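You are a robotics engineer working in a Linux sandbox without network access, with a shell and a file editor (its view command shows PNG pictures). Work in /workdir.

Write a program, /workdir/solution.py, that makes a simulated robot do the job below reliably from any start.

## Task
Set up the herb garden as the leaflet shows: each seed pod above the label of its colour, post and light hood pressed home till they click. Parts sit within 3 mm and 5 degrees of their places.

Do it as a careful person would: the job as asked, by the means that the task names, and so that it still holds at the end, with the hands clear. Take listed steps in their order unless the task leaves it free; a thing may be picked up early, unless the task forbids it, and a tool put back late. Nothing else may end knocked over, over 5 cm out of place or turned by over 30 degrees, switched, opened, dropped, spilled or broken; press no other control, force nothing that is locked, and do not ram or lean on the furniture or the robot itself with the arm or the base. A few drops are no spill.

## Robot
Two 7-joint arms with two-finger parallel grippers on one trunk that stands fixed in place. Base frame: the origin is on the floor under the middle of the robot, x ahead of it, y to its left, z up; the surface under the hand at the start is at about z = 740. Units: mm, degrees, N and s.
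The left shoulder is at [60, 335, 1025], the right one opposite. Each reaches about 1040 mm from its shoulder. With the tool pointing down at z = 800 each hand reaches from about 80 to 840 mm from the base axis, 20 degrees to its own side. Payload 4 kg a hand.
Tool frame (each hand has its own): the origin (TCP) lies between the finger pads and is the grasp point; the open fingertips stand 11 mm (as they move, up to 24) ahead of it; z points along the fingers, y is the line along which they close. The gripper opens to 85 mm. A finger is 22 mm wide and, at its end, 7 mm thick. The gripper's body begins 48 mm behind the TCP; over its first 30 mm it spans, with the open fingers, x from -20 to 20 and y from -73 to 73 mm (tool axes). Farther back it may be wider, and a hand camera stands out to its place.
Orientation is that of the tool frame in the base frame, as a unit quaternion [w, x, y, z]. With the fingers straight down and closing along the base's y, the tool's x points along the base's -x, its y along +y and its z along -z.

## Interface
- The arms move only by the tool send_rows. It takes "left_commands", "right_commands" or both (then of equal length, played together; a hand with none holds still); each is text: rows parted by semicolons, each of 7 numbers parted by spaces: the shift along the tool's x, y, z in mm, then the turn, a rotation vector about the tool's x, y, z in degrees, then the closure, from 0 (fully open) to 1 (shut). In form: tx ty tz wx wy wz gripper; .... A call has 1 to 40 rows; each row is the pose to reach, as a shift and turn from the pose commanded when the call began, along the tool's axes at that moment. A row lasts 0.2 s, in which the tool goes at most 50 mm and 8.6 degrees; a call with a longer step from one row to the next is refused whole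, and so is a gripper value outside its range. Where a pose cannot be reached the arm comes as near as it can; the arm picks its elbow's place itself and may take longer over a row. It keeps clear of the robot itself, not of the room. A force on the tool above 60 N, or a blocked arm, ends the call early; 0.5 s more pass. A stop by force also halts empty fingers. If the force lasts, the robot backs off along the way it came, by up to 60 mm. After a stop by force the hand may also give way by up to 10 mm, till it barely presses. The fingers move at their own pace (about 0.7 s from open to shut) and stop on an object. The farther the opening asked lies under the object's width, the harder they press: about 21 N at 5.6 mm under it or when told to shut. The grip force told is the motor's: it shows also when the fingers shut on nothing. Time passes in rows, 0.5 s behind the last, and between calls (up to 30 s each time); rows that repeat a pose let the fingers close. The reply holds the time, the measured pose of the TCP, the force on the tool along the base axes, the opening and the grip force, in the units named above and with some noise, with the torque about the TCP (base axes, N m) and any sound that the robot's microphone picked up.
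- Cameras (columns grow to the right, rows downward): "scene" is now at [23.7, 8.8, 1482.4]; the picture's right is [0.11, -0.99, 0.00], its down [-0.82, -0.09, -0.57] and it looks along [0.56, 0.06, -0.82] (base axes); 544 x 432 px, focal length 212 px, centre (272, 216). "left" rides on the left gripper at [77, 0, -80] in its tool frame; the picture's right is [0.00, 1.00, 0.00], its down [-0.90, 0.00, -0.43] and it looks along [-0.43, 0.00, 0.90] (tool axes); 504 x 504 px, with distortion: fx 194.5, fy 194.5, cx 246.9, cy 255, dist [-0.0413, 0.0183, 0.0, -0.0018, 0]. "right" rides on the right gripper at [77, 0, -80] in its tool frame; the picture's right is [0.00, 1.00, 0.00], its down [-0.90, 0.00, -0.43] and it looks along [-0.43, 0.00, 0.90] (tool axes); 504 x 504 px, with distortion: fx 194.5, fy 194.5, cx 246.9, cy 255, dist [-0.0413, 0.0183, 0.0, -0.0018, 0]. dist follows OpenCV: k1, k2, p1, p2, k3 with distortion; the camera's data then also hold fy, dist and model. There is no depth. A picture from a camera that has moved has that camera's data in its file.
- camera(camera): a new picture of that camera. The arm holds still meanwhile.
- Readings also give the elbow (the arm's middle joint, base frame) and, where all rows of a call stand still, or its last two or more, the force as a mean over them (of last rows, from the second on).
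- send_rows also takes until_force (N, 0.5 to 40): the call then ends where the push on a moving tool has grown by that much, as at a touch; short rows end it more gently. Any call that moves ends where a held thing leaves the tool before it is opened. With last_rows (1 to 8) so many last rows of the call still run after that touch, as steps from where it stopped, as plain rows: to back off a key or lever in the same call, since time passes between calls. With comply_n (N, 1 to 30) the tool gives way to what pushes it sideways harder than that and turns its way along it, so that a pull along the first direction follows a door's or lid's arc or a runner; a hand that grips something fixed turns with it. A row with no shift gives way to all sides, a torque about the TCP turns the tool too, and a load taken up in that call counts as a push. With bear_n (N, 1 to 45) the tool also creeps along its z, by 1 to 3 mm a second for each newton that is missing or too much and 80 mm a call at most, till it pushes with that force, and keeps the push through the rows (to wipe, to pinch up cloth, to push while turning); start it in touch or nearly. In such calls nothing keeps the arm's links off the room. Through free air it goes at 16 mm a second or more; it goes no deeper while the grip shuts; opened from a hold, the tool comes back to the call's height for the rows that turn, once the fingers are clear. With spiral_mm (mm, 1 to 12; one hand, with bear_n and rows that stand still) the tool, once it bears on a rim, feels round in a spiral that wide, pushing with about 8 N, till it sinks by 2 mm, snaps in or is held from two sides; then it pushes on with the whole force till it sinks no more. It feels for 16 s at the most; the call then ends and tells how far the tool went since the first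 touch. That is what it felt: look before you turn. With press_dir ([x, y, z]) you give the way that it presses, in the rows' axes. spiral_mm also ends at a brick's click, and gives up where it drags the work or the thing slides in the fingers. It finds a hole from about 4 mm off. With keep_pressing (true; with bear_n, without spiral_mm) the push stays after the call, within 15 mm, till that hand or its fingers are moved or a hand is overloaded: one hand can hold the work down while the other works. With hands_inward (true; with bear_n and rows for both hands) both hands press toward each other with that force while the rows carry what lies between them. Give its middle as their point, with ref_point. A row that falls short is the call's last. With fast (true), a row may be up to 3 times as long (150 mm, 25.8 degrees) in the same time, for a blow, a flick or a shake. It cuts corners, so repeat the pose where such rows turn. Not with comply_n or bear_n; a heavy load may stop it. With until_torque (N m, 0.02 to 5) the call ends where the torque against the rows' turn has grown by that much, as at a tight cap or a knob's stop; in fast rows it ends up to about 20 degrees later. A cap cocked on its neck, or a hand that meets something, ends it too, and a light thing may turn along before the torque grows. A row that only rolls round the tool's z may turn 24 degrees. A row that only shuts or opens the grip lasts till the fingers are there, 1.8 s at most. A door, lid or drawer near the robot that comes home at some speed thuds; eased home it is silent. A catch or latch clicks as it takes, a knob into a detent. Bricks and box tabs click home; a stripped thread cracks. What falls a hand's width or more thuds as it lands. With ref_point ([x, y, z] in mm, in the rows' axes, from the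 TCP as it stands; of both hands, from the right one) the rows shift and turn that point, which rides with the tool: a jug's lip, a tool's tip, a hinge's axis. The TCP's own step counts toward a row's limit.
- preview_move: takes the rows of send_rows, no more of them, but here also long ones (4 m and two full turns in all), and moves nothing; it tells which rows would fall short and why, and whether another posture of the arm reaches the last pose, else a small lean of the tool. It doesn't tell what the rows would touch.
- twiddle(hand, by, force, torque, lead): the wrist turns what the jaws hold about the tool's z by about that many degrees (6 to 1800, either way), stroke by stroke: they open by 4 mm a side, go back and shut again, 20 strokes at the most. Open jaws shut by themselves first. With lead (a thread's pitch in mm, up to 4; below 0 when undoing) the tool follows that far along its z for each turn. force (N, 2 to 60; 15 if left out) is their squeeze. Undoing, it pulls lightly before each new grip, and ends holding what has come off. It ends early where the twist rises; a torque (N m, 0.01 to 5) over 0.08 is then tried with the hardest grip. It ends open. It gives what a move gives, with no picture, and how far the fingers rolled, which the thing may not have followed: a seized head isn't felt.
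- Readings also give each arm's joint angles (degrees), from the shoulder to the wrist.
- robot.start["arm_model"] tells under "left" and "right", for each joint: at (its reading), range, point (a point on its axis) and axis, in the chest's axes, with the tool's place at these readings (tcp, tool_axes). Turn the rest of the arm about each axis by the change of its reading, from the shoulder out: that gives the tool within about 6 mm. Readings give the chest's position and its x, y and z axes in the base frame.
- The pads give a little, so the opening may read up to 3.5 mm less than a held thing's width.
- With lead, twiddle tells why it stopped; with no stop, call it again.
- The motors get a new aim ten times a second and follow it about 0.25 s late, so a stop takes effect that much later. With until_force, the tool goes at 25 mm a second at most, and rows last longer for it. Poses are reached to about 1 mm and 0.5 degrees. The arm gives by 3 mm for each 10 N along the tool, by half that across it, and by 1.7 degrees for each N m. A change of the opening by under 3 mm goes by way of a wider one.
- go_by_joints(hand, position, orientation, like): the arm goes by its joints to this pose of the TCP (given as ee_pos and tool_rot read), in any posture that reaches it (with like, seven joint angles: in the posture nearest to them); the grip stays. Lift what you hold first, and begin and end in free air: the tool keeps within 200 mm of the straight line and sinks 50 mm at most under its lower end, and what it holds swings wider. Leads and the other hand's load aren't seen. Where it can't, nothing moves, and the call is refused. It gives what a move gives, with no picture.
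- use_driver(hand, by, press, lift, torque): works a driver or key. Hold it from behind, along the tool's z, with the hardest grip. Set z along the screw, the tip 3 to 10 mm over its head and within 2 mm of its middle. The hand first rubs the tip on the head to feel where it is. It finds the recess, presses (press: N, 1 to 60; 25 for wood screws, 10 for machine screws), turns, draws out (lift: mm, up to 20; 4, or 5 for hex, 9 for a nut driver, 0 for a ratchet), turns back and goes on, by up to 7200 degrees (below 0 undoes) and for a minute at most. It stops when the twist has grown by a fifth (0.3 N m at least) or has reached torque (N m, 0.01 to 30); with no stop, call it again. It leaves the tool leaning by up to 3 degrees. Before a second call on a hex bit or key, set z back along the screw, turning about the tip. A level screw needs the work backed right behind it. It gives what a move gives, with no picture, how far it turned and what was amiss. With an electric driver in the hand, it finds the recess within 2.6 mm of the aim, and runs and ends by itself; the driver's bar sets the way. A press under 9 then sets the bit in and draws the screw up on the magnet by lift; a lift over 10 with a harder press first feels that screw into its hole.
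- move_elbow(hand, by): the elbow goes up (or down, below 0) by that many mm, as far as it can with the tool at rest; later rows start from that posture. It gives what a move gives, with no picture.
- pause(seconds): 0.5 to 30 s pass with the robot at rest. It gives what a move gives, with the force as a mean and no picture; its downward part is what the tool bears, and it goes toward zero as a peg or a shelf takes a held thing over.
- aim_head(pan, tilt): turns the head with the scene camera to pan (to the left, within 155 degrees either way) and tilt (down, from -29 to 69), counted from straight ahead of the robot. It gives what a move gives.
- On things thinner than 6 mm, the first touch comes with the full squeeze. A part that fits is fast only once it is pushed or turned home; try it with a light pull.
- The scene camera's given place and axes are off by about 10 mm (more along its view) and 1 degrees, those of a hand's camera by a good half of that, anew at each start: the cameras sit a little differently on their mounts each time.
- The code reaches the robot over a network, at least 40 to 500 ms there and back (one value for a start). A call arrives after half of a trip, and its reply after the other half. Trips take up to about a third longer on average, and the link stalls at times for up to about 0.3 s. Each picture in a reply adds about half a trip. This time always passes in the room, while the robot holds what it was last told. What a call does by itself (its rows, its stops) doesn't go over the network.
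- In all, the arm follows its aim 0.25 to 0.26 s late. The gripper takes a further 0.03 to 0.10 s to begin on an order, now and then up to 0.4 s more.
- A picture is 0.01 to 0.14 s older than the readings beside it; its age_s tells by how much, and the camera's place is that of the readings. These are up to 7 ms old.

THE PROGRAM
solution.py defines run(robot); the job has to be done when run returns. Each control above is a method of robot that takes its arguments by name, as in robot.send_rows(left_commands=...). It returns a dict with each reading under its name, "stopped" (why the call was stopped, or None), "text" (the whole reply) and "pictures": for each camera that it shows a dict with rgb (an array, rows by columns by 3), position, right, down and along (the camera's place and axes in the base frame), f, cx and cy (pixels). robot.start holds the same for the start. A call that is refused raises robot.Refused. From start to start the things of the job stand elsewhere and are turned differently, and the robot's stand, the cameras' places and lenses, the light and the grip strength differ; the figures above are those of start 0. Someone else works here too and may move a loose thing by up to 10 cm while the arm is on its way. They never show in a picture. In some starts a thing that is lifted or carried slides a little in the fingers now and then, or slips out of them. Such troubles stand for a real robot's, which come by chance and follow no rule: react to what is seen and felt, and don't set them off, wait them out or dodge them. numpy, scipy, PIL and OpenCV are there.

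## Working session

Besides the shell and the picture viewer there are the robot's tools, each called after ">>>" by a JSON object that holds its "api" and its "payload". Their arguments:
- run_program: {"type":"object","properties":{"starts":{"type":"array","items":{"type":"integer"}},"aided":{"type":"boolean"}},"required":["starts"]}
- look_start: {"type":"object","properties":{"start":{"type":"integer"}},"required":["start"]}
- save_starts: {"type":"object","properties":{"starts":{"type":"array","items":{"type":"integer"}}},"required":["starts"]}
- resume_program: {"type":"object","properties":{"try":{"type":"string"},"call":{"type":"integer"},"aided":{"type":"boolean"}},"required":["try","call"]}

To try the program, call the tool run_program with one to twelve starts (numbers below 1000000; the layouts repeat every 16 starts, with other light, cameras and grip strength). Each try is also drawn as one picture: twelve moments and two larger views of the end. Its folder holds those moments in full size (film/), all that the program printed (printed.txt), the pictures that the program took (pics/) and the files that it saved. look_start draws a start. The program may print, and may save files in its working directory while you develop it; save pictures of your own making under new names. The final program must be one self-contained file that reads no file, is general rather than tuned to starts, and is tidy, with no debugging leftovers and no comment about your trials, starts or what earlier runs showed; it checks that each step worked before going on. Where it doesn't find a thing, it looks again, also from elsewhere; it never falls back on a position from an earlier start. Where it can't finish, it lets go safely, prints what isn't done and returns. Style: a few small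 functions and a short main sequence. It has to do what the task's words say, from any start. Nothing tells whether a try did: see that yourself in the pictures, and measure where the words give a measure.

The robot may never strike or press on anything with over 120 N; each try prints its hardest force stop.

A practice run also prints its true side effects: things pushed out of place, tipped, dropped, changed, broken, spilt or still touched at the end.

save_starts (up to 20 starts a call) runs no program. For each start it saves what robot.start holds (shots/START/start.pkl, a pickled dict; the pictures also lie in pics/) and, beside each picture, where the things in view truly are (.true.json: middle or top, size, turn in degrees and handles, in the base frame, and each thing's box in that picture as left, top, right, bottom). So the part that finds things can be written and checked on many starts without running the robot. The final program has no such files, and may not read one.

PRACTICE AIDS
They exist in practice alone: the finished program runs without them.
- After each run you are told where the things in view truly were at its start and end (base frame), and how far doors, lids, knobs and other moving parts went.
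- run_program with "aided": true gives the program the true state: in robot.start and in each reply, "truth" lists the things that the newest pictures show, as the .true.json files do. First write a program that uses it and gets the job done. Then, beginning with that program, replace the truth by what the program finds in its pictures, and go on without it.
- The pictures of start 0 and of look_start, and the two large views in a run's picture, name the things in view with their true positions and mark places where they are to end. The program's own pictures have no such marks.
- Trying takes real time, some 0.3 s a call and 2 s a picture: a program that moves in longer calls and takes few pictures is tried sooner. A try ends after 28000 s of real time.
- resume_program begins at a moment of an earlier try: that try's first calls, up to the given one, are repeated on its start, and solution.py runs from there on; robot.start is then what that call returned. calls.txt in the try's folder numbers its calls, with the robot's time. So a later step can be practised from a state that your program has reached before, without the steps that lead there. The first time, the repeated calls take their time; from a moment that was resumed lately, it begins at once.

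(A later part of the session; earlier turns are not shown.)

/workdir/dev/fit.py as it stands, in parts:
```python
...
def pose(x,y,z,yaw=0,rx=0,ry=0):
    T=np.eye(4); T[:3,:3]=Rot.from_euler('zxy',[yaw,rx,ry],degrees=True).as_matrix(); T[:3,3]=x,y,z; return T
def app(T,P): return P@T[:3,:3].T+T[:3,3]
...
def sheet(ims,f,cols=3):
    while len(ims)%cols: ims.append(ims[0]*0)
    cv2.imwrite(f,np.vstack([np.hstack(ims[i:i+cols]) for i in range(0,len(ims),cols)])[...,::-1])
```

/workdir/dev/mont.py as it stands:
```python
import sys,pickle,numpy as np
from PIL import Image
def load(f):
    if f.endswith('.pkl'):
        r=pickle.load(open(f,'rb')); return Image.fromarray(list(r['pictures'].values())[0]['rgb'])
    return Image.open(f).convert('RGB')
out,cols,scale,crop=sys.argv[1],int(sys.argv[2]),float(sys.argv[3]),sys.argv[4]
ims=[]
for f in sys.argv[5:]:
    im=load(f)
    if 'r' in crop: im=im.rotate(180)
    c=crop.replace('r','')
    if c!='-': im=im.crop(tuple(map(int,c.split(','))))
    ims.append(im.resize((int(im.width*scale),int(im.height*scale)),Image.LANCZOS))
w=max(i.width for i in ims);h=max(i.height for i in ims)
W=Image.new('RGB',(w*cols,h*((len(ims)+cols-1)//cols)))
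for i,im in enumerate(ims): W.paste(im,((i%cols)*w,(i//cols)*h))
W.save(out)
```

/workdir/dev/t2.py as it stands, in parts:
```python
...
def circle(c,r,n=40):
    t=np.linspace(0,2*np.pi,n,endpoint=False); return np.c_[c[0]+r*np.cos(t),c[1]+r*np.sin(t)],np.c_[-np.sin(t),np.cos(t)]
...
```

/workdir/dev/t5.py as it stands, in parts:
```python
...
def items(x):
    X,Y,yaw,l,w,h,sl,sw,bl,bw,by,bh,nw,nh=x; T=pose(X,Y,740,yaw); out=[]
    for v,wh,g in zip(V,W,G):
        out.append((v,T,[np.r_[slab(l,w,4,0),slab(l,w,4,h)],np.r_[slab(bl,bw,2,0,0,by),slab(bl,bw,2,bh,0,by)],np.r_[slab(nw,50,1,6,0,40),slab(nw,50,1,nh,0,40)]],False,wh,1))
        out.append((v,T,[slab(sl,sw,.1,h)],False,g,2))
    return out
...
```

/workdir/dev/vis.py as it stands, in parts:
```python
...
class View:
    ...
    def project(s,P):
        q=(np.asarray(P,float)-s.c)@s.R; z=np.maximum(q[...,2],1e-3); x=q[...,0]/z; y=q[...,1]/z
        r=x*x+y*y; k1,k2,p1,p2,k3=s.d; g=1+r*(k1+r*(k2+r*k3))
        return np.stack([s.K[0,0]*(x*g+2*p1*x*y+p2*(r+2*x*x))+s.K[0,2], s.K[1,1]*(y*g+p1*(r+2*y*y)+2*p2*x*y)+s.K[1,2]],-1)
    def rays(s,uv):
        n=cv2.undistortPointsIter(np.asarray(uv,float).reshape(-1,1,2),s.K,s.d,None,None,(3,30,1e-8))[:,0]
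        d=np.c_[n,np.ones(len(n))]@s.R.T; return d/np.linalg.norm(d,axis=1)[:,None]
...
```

```bash
cd /workdir; ls runs; cut -c1-150 runs/007*/printed.txt
```

```text
002_start1
003_start0
004_start0
005_start0
006_start0
007_start0
right go [ 595.9   -6.1 1009. ] err [-0.1 -0.1 -1.4] [0.1 0.2 0.1] None F [-0.9 -0.8  0.4] w 34.1 0.1 q [23 45 -8 48 -4 84 68] 
grip 0 85.2 0.0 [ 0.1 -0.5  0.1]
right jump [ 330 -380 1030] err [-0.2  0.2  0.1] dt 3.9 None like [ -9  -3   0 113   0  70   9] 417 q [ -8  -3   3 113   0  70  11]
left jump [ 450  350 1030] err [0.4 0.  0.7] dt 1.8 None like [-2 12  0 95  0 72  2] 501 q [-1 12  2 95  0 72  4]
left jump [614. 484. 930.] err [0.  0.4 0.4] dt 6.1 None like [ -10   42    0   68   10   72 -100] 614 q [-10  42   0  67  10  72 -99]
left go [613.7 483.8 826.3] err [ 0.   2.5 -1.9] [ 0.  -0.1  0.1] None F [-0.5  0.7 -0.3] w 64.7 0.0 q [ -11   49    0   75   12   58 -102] 
left go [613.7 483.8 826.3] err [ 0.3 -1.4 -0.3] [ 0.1 -0.2  0.2] None F [-0.1 -0.3 -0.1] w 64.7 0.0 q [ -10   48    0   75   12   58 -102] 
left go [613.7 483.8 766.3] err [-0.6 -1.6  1.8] [-0.1  0.2 -0.3] None F [ 0.2 -0.5  0.6] w 64.7 0.1 q [ -10   53    1   77   12   52 -103] 
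grip 1 44.0 20.6 [-0.3 -0.4  0.5]
left go [ 613.7  483.8 1030. ] err [ 0.8  0.3 -0.2] [-0.3  0.3  0. ] None F [-0.1 -0.4 -1.8] w 44.0 20.4 q [-10  39   0  54   9  88 -96] 
left jump [ 614.   25. 1030.] err [ 0.2 -0.   0.9] dt 3.8 None like [ 32  41   0  50   6  81 -40] 668 q [ 32  41   0  51   6  80 -40]
left go [613.8  24.8 974.3] err [-0.7 -0.1 -0.1] [-0.1  0.2  0.1] None F [ 0.6 -0.5 -1.4] w 44.0 20.6 q [ 32  42   0  59   6  72 -41] 
left go [613.8  24.8 974.3] err [ 0.5 -0.1 -0.1] [-0.1  0.1 -0.5] None F [ 0.1  1.5 -1.4] w 44.0 21.1 q [ 32  42   0  59   7  72 -40] 
left go [614.3  24.7 966.2] err [ 0.1  0.6 -0.2] [0. 0. 0.] None F [ 0.5 -0.4 -1.8] w 44.0 20.7 q [ 32  42   0  60   7  70 -40] 
[] [0.02, -0.1, -0.04]
left go [614.4  25.3 962. ] err [-0.7 -0.2 -0.7] [0. 0. 0.] None F [-0.4  0.8 -0.3] w 44.0 20.5 q [ 32  42   0  60   7  70 -40] 
[] [0.0, -0.05, 0.0]
left go [613.7  25.1 957.3] err [ 0.2 -0.6  0.7] [0. 0. 0.] None F [-1.6  0.7 -1.8] w 44.0 21.1 q [ 32  42   0  61   7  69 -40] 
[] [-0.02, -0.03, 0.02]
left go [613.9  24.5 954. ] err [-0.2  0.6 -0.4] [0. 0. 0.] None F [-0.6  0.5 -2. ] w 44.0 21.4 q [ 32  42   0  62   7  68 -40] 
[] [-0.03, -0.05, -0.03]
left go [613.7  25.1 949.6] err [-0.3 -0.3  2.6] [ 0.1 -0.1  0. ] None F [-1.9 -0.5  1.6] w 44.0 20.7 q [ 32  43   0  62   7  68 -40] 
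['heard: snap'] [0.08, 0.0, 0.0]
left go [613.4  24.8 948.2] err [ 0.5 -0.1  4. ] [0.1 0.1 0. ] None F [-4.3  0.   9.2] w 44.0 20.6 q [ 32  43   0  61   7  68 -40] 
[] [0.2, 0.12, -0.01]
left go [613.9  24.7 948.2] err [ 0.2 -0.2  4. ] [-0.1 -0.2 -0. ] None F [-5.1  1.3 12. ] w 44.0 20.9 q [ 32  43   0  62   7  68 -41] 
[] [0.12, 0.14, 0.01]
   TRUTH [('lamp pos', [617.0, 25.0, 855.0], -83.0, 0), ('grow lig', [580.0, 20.0, 936.0], -83.0, 0)]
grip 0.3 59.7 0.2 [-0.3 -0.5 -1.2]
left go [ 613.7   24.6 1022.3] err [  1.7   1.  -10.4] [0. 0. 0.] None F [ 0.5 -0.1  0.1] w 59.7 0.2 q [ 32  41   0  54   6  78 -39] 
   TRUTH [('lamp pos', [616.0, 25.0, 855.0], -83.0, 0), ('grow lig', [579.0, 20.0, 936.0], -83.0, 0)]
grip 0 85.2 0.0 [-0.8 -0.4 -0.6]
left jump [ 500  200 1030] err [-0.4  0.6  0.4] dt 2.3 None like [ 17  22   0  82   0  76 -17] 557 q [ 16  21  -1  83   0  76 -16]
left jump [442.  17. 890.] err [12.5  8.2 37.5] dt 7.2 stopped (left hand): the force on the tool passed its limit at 62 N (the readings are from afte
left jump [505.  17. 840.] err [ 3.8  0.9 15.8] dt 17.6 None like [ 66  64   0 121 115  82 175] 372 q [ 66  62   2 123 116  81 171]
left jump [ 330  380 1030] err [0.2 0.1 0.5] dt 9.4 None like [ -9  -3   0 113   0  70   9] 417 q [ -3  -3   8 113   0  70  10]
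```

```bash
cd /workdir
cd dev; cat > t6.py <<'E'
from fit import *
import json,collections
np.set_printoptions(suppress=True,linewidth=200,precision=2)
S=collections.defaultdict(list)
def things(s):
    T={}
    for c in ('scene','right','left'):
        for t in json.load(open(f'../shots/{s}/pics/000_{c}.true.json'))['things']: T[(t['name'],tuple(t['centre']))]=t
    return list(T.values())
for s in range(16):
    d=pickle.load(open(f'../shots/{s}/start.pkl','rb'))
    for c in('left','right'):
        v=View(d['pictures'][c]); im=cv2.GaussianBlur(v.rgb.astype(np.float32),(0,0),1)
        wood=np.median(im[110:280,60:440].reshape(-1,3),0); S['wood'].append(wood)
        def add(n,P):
            q=v.project(P).round().astype(int)
            if 5<q[0]<499 and 5<q[1]<(285 if abs(q[0]-247)>60 else 400): S[n].append(im[q[1],q[0]]/wood)
        S['palm'].append(im[470,247]/wood)
        for t in things(s):
            T=pose(*t['centre'][:2],740,t['yaw']); n=t['name']
            if 'pod' in n: add(n,app(T,np.array([7,0,46.])))
            if 'pot' in n: add(n,app(T,np.array([0,0,30.])))
            if 'dome' in n: add(n,app(T,np.array([0,0,15.])))
            if 'deck' in n:
                for k in(-80,80): add(n,app(T,np.array([k,20,10.])))
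            if 'hood' in n: add('strip',app(T,np.array([0,-31,22.]))); add('hood',app(T,np.array([0,37,22.])))
            if 'tank' in n:
                for k in(-120,-60,0,60,120): add('tank',app(T,np.array([k,-18,70.])))
            if 'post' in n: add('cap',app(T,np.array([0,0,174.])))
        for k in range(30): add('table',np.array([np.random.uniform(280,340),v.c[1]+np.random.uniform(-200,200),740]))
for n,a in S.items():
    a=np.array(a); L=np.c_[a.mean(1),np.log(a[:,1]/a[:,0]),np.log(a[:,2]/a[:,0])]
    print(f'{n:16s}{len(a):4d}',np.median(a,0),' lum,g/r,b/r: 5%',np.percentile(L,5,0),'50%',np.median(L,0),'95%',np.percentile(L,95,0))
ims=[]
for s,c in((0,'left'),(0,'right'),(9,'left')):
    d=pickle.load(open(f'../shots/{s}/start.pkl','rb')); im=d['pictures'][c]['rgb'][280:440,290:430]
    ims.append(cv2.resize((255*(im/255.)**.6).astype(np.uint8),None,fx=4,fy=4,interpolation=cv2.INTER_CUBIC))
sheet(ims,'a.png',3)
E
python3 t6.py; cd ../runs/007_start0; python3 ../../dev/mont.py ../../dev/b.png 4 .9 - hood_0.pkl hood_2.pkl hood_3.pkl hood_5.pkl
```

```text
wood              32 [133.16 117.54 105.59]  lum,g/r,b/r: 5% [101.22  -0.17  -0.31] 50% [118.96  -0.12  -0.23] 95% [147.86  -0.08  -0.17]
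palm              32 [0.37 0.38 0.46]  lum,g/r,b/r: 5% [0.36 0.02 0.14] 50% [0.41 0.05 0.23] 95% [0.69 0.07 0.28]
tank             106 [0.94 1.01 1.08]  lum,g/r,b/r: 5% [0.62 0.05 0.1 ] 50% [1.01 0.07 0.15] 95% [1.4  0.09 0.18]
net pot           89 [0.35 0.36 0.44]  lum,g/r,b/r: 5% [0.32 0.02 0.16] 50% [0.38 0.04 0.24] 95% [0.51 0.07 0.32]
red seed pod      16 [1.01 0.54 0.58]  lum,g/r,b/r: 5% [ 0.56 -0.72 -0.65] 50% [ 0.71 -0.64 -0.55] 95% [ 0.87 -0.29 -0.27]
yellow seed pod   17 [1.17 1.09 0.62]  lum,g/r,b/r: 5% [ 0.8  -0.09 -0.81] 50% [ 0.95 -0.08 -0.68] 95% [ 1.11 -0.03 -0.1 ]
strip             19 [0.78 0.99 0.9 ]  lum,g/r,b/r: 5% [0.77 0.17 0.11] 50% [0.89 0.24 0.14] 95% [1.02 0.25 0.17]
hood              20 [1.24 1.32 1.41]  lum,g/r,b/r: 5% [1.08 0.05 0.07] 50% [1.32 0.07 0.13] 95% [1.49 0.08 0.15]
table            958 [1.05 1.05 1.05]  lum,g/r,b/r: 5% [ 0.8  -0.03 -0.06] 50% [ 1.05 -0.01 -0.01] 95% [1.2  0.05 0.11]
planting deck     30 [0.7  0.9  0.83]  lum,g/r,b/r: 5% [0.76 0.23 0.15] 50% [0.81 0.26 0.17] 95% [0.92 0.27 0.19]
sprouting dome    49 [0.91 1.   1.03]  lum,g/r,b/r: 5% [0.89 0.07 0.09] 50% [0.98 0.09 0.12] 95% [1.12 0.13 0.15]
green seed pod    11 [0.55 0.9  0.65]  lum,g/r,b/r: 5% [ 0.63 -0.   -0.02] 50% [0.69 0.58 0.21] 95% [0.88 0.64 0.27]
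blue seed pod      9 [0.58 0.81 1.28]  lum,g/r,b/r: 5% [0.72 0.03 0.12] 50% [0.9  0.33 0.82] 95% [0.98 0.41 0.94]
cap                1 [0.52 0.57 0.66]  lum,g/r,b/r: 5% [0.58 0.08 0.22] 50% [0.58 0.08 0.22] 95% [0.58 0.08 0.22]
```

View /workdir/dev/a.png

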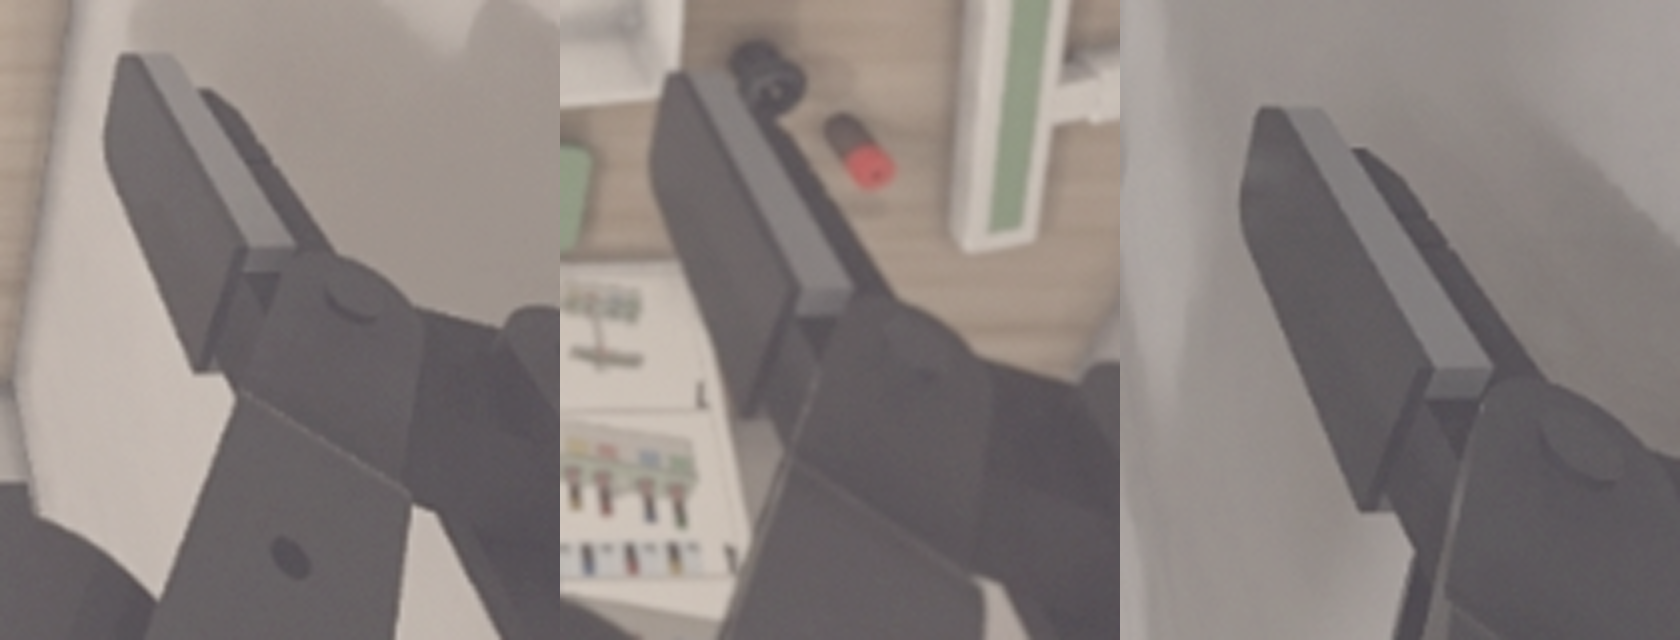

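View /workdir/dev/b.png

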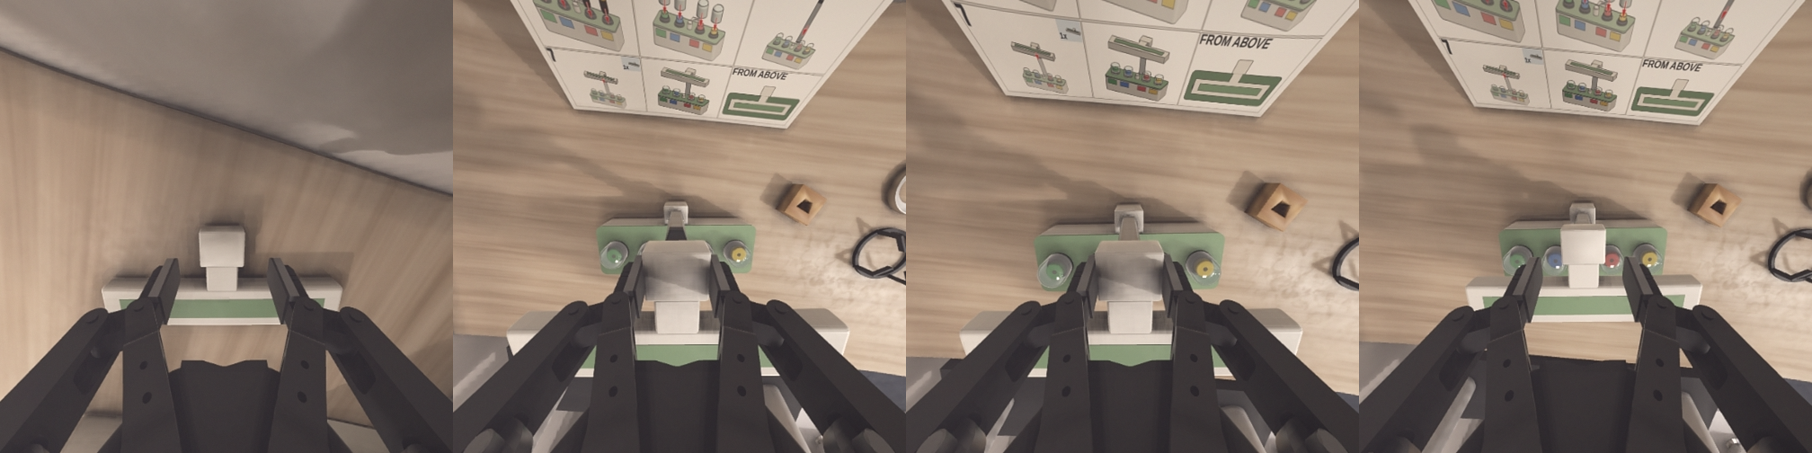

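>>> {"api": "save_starts", "payload": {"starts": [16,17,18,19,20,21,22,23,24,25,26,27,28,29,30,31,32,33,34,35]}}

```text
shots/16: start.pkl, pics/000_scene.true.json, pics/000_right.true.json, pics/000_left.true.json
shots/17: start.pkl, pics/000_scene.true.json, pics/000_right.true.json, pics/000_left.true.json
shots/18: start.pkl, pics/000_scene.true.json, pics/000_right.true.json, pics/000_left.true.json
shots/19: start.pkl, pics/000_scene.true.json, pics/000_right.true.json, pics/000_left.true.json
shots/20: start.pkl, pics/000_scene.true.json, pics/000_right.true.json, pics/000_left.true.json
shots/21: start.pkl, pics/000_scene.true.json, pics/000_right.true.json, pics/000_left.true.json
shots/22: start.pkl, pics/000_scene.true.json, pics/000_right.true.json, pics/000_left.true.json
shots/23: start.pkl, pics/000_scene.true.json, pics/000_right.true.json, pics/000_left.true.json
shots/24: start.pkl, pics/000_scene.true.json, pics/000_right.true.json, pics/000_left.true.json
shots/25: start.pkl, pics/000_scene.true.json, pics/000_right.true.json, pics/000_left.true.json
shots/26: start.pkl, pics/000_scene.true.json, pics/000_right.true.json, pics/000_left.true.json
shots/27: start.pkl, pics/000_scene.true.json, pics/000_right.true.json, pics/000_left.true.json
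shots/28: start.pkl, pics/000_scene.true.json, pics/000_right.true.json, pics/000_left.true.json
shots/29: start.pkl, pics/000_scene.true.json, pics/000_right.true.json, pics/000_left.true.json
shots/30: start.pkl, pics/000_scene.true.json, pics/000_right.true.json, pics/000_left.true.json
shots/31: start.pkl, pics/000_scene.true.json, pics/000_right.true.json, pics/000_left.true.json
shots/32: start.pkl, pics/000_scene.true.json, pics/000_right.true.json, pics/000_left.true.json
shots/33: start.pkl, pics/000_scene.true.json, pics/000_right.true.json, pics/000_left.true.json
shots/34: start.pkl, pics/000_scene.true.json, pics/000_right.true.json, pics/000_left.true.json
shots/35: start.pkl, pics/000_scene.true.json, pics/000_right.true.json, pics/000_left.true.json
```

>>> {"api": "save_starts", "payload": {"starts": [36,37,38,39,40,41,42,43,44,45,46,47]}}

```text
shots/36: start.pkl, pics/000_scene.true.json, pics/000_right.true.json, pics/000_left.true.json
shots/37: start.pkl, pics/000_scene.true.json, pics/000_right.true.json, pics/000_left.true.json
shots/38: start.pkl, pics/000_scene.true.json, pics/000_right.true.json, pics/000_left.true.json
shots/39: start.pkl, pics/000_scene.true.json, pics/000_right.true.json, pics/000_left.true.json
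shots/40: start.pkl, pics/000_scene.true.json, pics/000_right.true.json, pics/000_left.true.json
shots/41: start.pkl, pics/000_scene.true.json, pics/000_right.true.json, pics/000_left.true.json
shots/42: start.pkl, pics/000_scene.true.json, pics/000_right.true.json, pics/000_left.true.json
shots/43: start.pkl, pics/000_scene.true.json, pics/000_right.true.json, pics/000_left.true.json
shots/44: start.pkl, pics/000_scene.true.json, pics/000_right.true.json, pics/000_left.true.json
shots/45: start.pkl, pics/000_scene.true.json, pics/000_right.true.json, pics/000_left.true.json
shots/46: start.pkl, pics/000_scene.true.json, pics/000_right.true.json, pics/000_left.true.json
shots/47: start.pkl, pics/000_scene.true.json, pics/000_right.true.json, pics/000_left.true.json
```

```bash
cd /workdir/dev; cat > t7.py <<'E'
from fit import *
np.set_printoptions(suppress=True,linewidth=200,precision=2)
d=pickle.load(open('../shots/0/start.pkl','rb'))
v=View(d['pictures']['left'],np.load('fixL0.npy'))
Rt=np.diag([-1.,1,-1]); p=np.array(d['left_ee_pos'])
def back(uv,x):
    r=v.rays([uv])[0]@Rt; c=(v.c-p)@Rt; return c+r*(x-c[0])/r[0]
for n,uv,x in(('tipnear',(320,293.5),11),('tipout',(331,293.5),11),('tipfar',(316,318),-11),('basefar',(339,372),-11),('k1',(349,380),-19.5),('k2',(330,430),-19.5),('k3',(318,500),-19.5),('o1',(392,410),19.5),('o2',(388,450),19.5),('palm',(290,402),-30),('palm',(290,402),-20)): print(n,back(uv,x))
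im=(255*(v.rgb/255.)**.6).astype(np.uint8)[280:,150:]
im=cv2.resize(im,None,fx=3,fy=3,interpolation=cv2.INTER_CUBIC)
for x in range(160,504,20):
    for y in range(280,504,20): cv2.circle(im,((x-150)*3+1,(y-280)*3+1),2 if x%100 or y%100 else 4,(255,255,0),-1)
cv2.imwrite('a.png',im[...,::-1])
E
python3 t7.py
```

```text
tipnear [11.   43.58  8.83]
tipout [11.   50.08  8.73]
tipfar [-11.    45.57  11.84]
basefar [-11.    45.51 -24.54]
k1 [-19.5   52.97 -23.38]
k2 [-19.5   35.41 -43.83]
k3 [-19.5   24.29 -61.73]
o1 [ 19.5   41.02 -54.83]
o2 [ 19.5   34.49 -62.82]
palm [-30.    22.74 -27.99]
palm [-20.    20.81 -32.98]
```

View /workdir/dev/a.png

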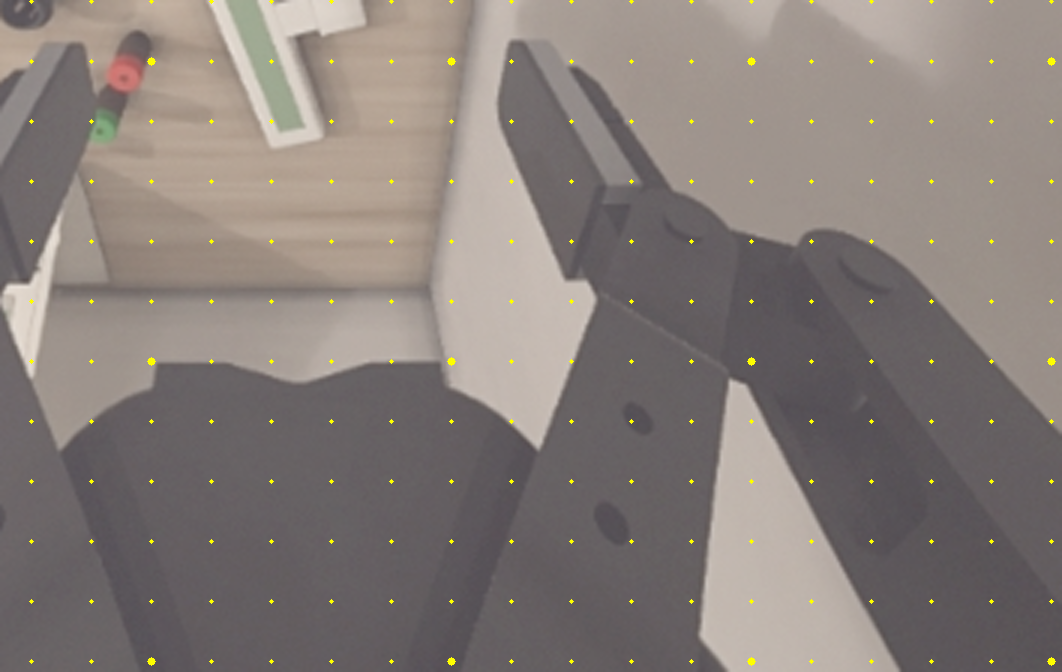

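```bash
cd /workdir; ls; ls dev runs; cat dev/base.py; cat dev/vis.py
```

```text
dev
pics
runs
shots
solution.py
start0
dev:
a.png
b.png
base.py
fit.py
fixL0.npy
fixR0.npy
lay.py
m0.png
m1.png
mont.py
t1.py
t2.py
t3.py
t4.py
t5.py
t6.py
t7.py
vis.py

runs:
002_start1
003_start0
004_start0
005_start0
006_start0
007_start0
import numpy as np, cv2, pickle
from scipy.spatial.transform import Rotation as Rot
def Rz(a): return Rot.from_euler('z',a,degrees=True).as_matrix()
def Ry(a): return Rot.from_euler('y',a,degrees=True).as_matrix()
def tool(h=0,t=0): return Rz(h)@Ry(-t)@np.diag([1.,-1,-1])
class Arm:
    def __init__(s,robot,side,st):
        s.robot,s.side,s.st,s.g=robot,side,st,0.
    @property
    def p(s): return np.array(s.st['r'][s.side+'_ee_pos'],float)
    @property
    def R(s):
        w,x,y,z=s.st['r'][s.side+'_tool_rot']; return Rot.from_quat([x,y,z,w]).as_matrix()
    @property
    def F(s): return np.array(s.st['r'][s.side+'_ft_force'],float)
    @property
    def w(s): return s.st['r'][s.side+'_grip_width']
    def rows(s,rows,**k):
        r=s.robot.send_rows(**{s.side+'_commands':';'.join(' '.join('%.3f'%v for v in x) for x in rows)},**k)
        s.st['r']=r; return r
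    def go(s,p,R=None,g=None,step=40,hold=1,**k):
        if g is not None: s.g=g
        R0=s.R; R=R0 if R is None else R
        d=R0.T@(np.array(p,float)-s.p); w=Rot.from_matrix(R0.T@R).as_rotvec(degrees=True)
        n=int(max(np.linalg.norm(d)/step,np.linalg.norm(w)/8,0))+1
        r=s.rows([np.r_[d*min(i,n)/n,w*min(i,n)/n,s.g] for i in range(1,n+1+hold)],**k)
        print(s.side,'go',np.round(p,1),'err',np.round(s.p-p,1),np.round(Rot.from_matrix(s.R@R.T).as_rotvec(degrees=True),1),r['stopped'],'F',s.F,'w',s.w,r[s.side+'_grip_force'],'q',np.round(r[s.side+'_joint angles']).astype(int), [l for l in r['text'].split('\n') if 'sound' in l.lower() or 'click' in l.lower()] or '')
        return r
    def grip(s,g):
        s.g=g; r=s.rows([[0,0,0,0,0,0,g]]); print('grip',g,s.w,r[s.side+'_grip_force'],s.F); return r
    def look(s,at,dist,h,t,name):
        R=tool(h,t); a=R@[-.431,0,.902]
        s.go(np.array(at)-dist*a-R@[77,0,-80],R,hold=2); return s.shot(name)
    def shot(s,name,cam=None):
        r=s.robot.camera(camera=cam or s.side); r=dict(r); r['readings']={k:v for k,v in s.st['r'].items() if k not in('pictures','truth')}
        pickle.dump(r,open(name+'.pkl','wb')); return r
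def posture(side,p,R):
    s=1 if side=='right' else -1
    d=np.array(p,float)-309.5*R[:,2]-[60,-s*335,1025]; D=np.linalg.norm(d)
    az=np.degrees(np.arctan2(d[1],d[0])); Dc=min(D,735)
    q2=np.degrees(np.arccos(d[2]/D)-np.arccos((421**2+Dc*Dc-314.4**2)/(2*421*Dc)))
    q4=np.degrees(np.arccos((Dc*Dc-421**2-314.4**2)/(2*421*314.4)))
    a,q6,c=Rot.from_matrix(Ry(-q2-q4)@Rz(-az)@R@Rz(180)).as_euler('ZYZ',degrees=True)
    return np.array([s*az,q2,0,q4,-s*a,q6,-s*c]),D
def jump(s,p,R):
    q,D=posture(s.side,p,R); x,y,z,w=Rot.from_matrix(R).as_quat(); t0=s.st['r']['t']
    try: r=s.robot.go_by_joints(hand=s.side,position=[float(v) for v in p],orientation=[w,x,y,z],like=q.tolist())
    except s.robot.Refused as e: print('REFUSED',np.round(p),q.round(),round(D),e); return False
    s.st['r']=r; print(s.side,'jump',np.round(p),'err',np.round(s.p-p,1),'dt',round(r['t']-t0,1),r['stopped'],'like',q.round().astype(int),round(D),'q',np.round(r[s.side+'_joint angles']).astype(int)); return True
Arm.jump=jump
def view(s,c,h,t,name):
    R=tool(h,t)
    if s.jump(np.array(c)-R@[77,0,-80],R): s.shot(name)
Arm.view=view
import numpy as np, cv2, pickle, itertools
from scipy.spatial.transform import Rotation as Rot
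from scipy.optimize import least_squares
def load(f):
    return list(pickle.load(open(f,'rb'))['pictures'].values())[0]
class View:
    def __init__(s,pic,fix=np.zeros(7)):
        s.pic=pic; s.rgb=pic['rgb']
        A=np.c_[pic['right'],pic['down'],pic['along']]; u,_,vt=np.linalg.svd(A); A=u@vt
        s.R=A@Rot.from_rotvec(fix[:3],degrees=True).as_matrix(); s.c=pic['position']+A@fix[3:6]
        k=1+fix[6]/100
        s.K=np.array([[pic['f']*k,0,pic['cx']-.5],[0,pic.get('fy',pic['f'])*k,pic['cy']-.5],[0,0,1]]); s.d=np.array(pic.get('dist',np.zeros(5)),float)
    def project(s,P):
        q=(np.asarray(P,float)-s.c)@s.R; z=np.maximum(q[...,2],1e-3); x=q[...,0]/z; y=q[...,1]/z
        r=x*x+y*y; k1,k2,p1,p2,k3=s.d; g=1+r*(k1+r*(k2+r*k3))
        return np.stack([s.K[0,0]*(x*g+2*p1*x*y+p2*(r+2*x*x))+s.K[0,2], s.K[1,1]*(y*g+p1*(r+2*y*y)+2*p2*x*y)+s.K[1,2]],-1)
    def rays(s,uv):
        n=cv2.undistortPointsIter(np.asarray(uv,float).reshape(-1,1,2),s.K,s.d,None,None,(3,30,1e-8))[:,0]
        d=np.c_[n,np.ones(len(n))]@s.R.T; return d/np.linalg.norm(d,axis=1)[:,None]
    def at(s,uv,z):
        d=s.rays(uv); return s.c+d*((z-s.c[2])/d[:,2])[:,None]
    def plane(s,o,ex,ey,hx,hy,res,img=None):
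        X,Y=np.meshgrid(np.arange(-hx,hx+1e-6,res),np.arange(-hy,hy+1e-6,res))
        uv=s.project(np.array(o)+X[...,None]*np.array(ex)+Y[...,None]*np.array(ey)).astype(np.float32)
        return cv2.remap(s.rgb if img is None else img,uv[...,0],uv[...,1],cv2.INTER_CUBIC),uv
def feats(v):
    o=v.c+[0,0,-200]
    im,uv=v.plane(o,[1,0,0],[0,-1,0],300,300,.8)
    g=cv2.cvtColor(im,cv2.COLOR_RGB2GRAY)
    m=((uv>8).all(-1)&(uv<496).all(-1)&(uv[...,1]<400)).astype(np.uint8)
    k,d=cv2.SIFT_create(contrastThreshold=.01).detectAndCompute(g,m)
    p=np.array([x.pt for x in k],np.float32)-.25; sz=np.array([x.size for x in k])
    q=cv2.remap(uv,p[None,:,0],p[None,:,1],cv2.INTER_LINEAR)[0]
    ok=sz<10
    return q[ok],d[ok]
def calib(pics,nf=7,verbose=True):
    V=[View(p) for p in pics]; F=[feats(v) for v in V]; M=[]
    def res(V,M):
        out=[]
        for i,j,a,b in M:
            ra,rb=V[i].rays(a),V[j].rays(b); t=V[j].c-V[i].c
            na,nb=np.cross(t,ra),np.cross(t,rb)
            out.append(195*(na*rb).sum(1)/np.sqrt((na**2).sum(1)+(nb**2).sum(1)))
        return out
    for i,j in itertools.combinations(range(len(V)),2):
        m=[a for a,b in cv2.BFMatcher().knnMatch(F[i][1],F[j][1],2) if a.distance<.7*b.distance]
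        if len(m)<5: continue
        a,b=F[i][0][[x.queryIdx for x in m]],F[j][0][[x.trainIdx for x in m]]
        ok=(abs(res(V,[(i,j,a,b)])[0])<12)&(np.linalg.norm(a-b,axis=1)>3); M.append((i,j,a[ok],b[ok]))
    x=np.zeros(nf)
    for sc in (3,1,.3):
        f=lambda x:np.concatenate(res([View(p,np.r_[x,np.zeros(7-nf)]) for p in pics],M))
        S=least_squares(f,x,loss='cauchy',f_scale=sc); x=S.x
    r=f(x)
    if verbose: print('n',len(r),'med',np.median(abs(r)).round(3),'fix',x.round(2),'sd',(np.sqrt(np.diag(np.linalg.inv(S.jac.T@S.jac)))*1.5*np.median(abs(r))).round(2))
    return np.r_[x,np.zeros(7-nf)]
```

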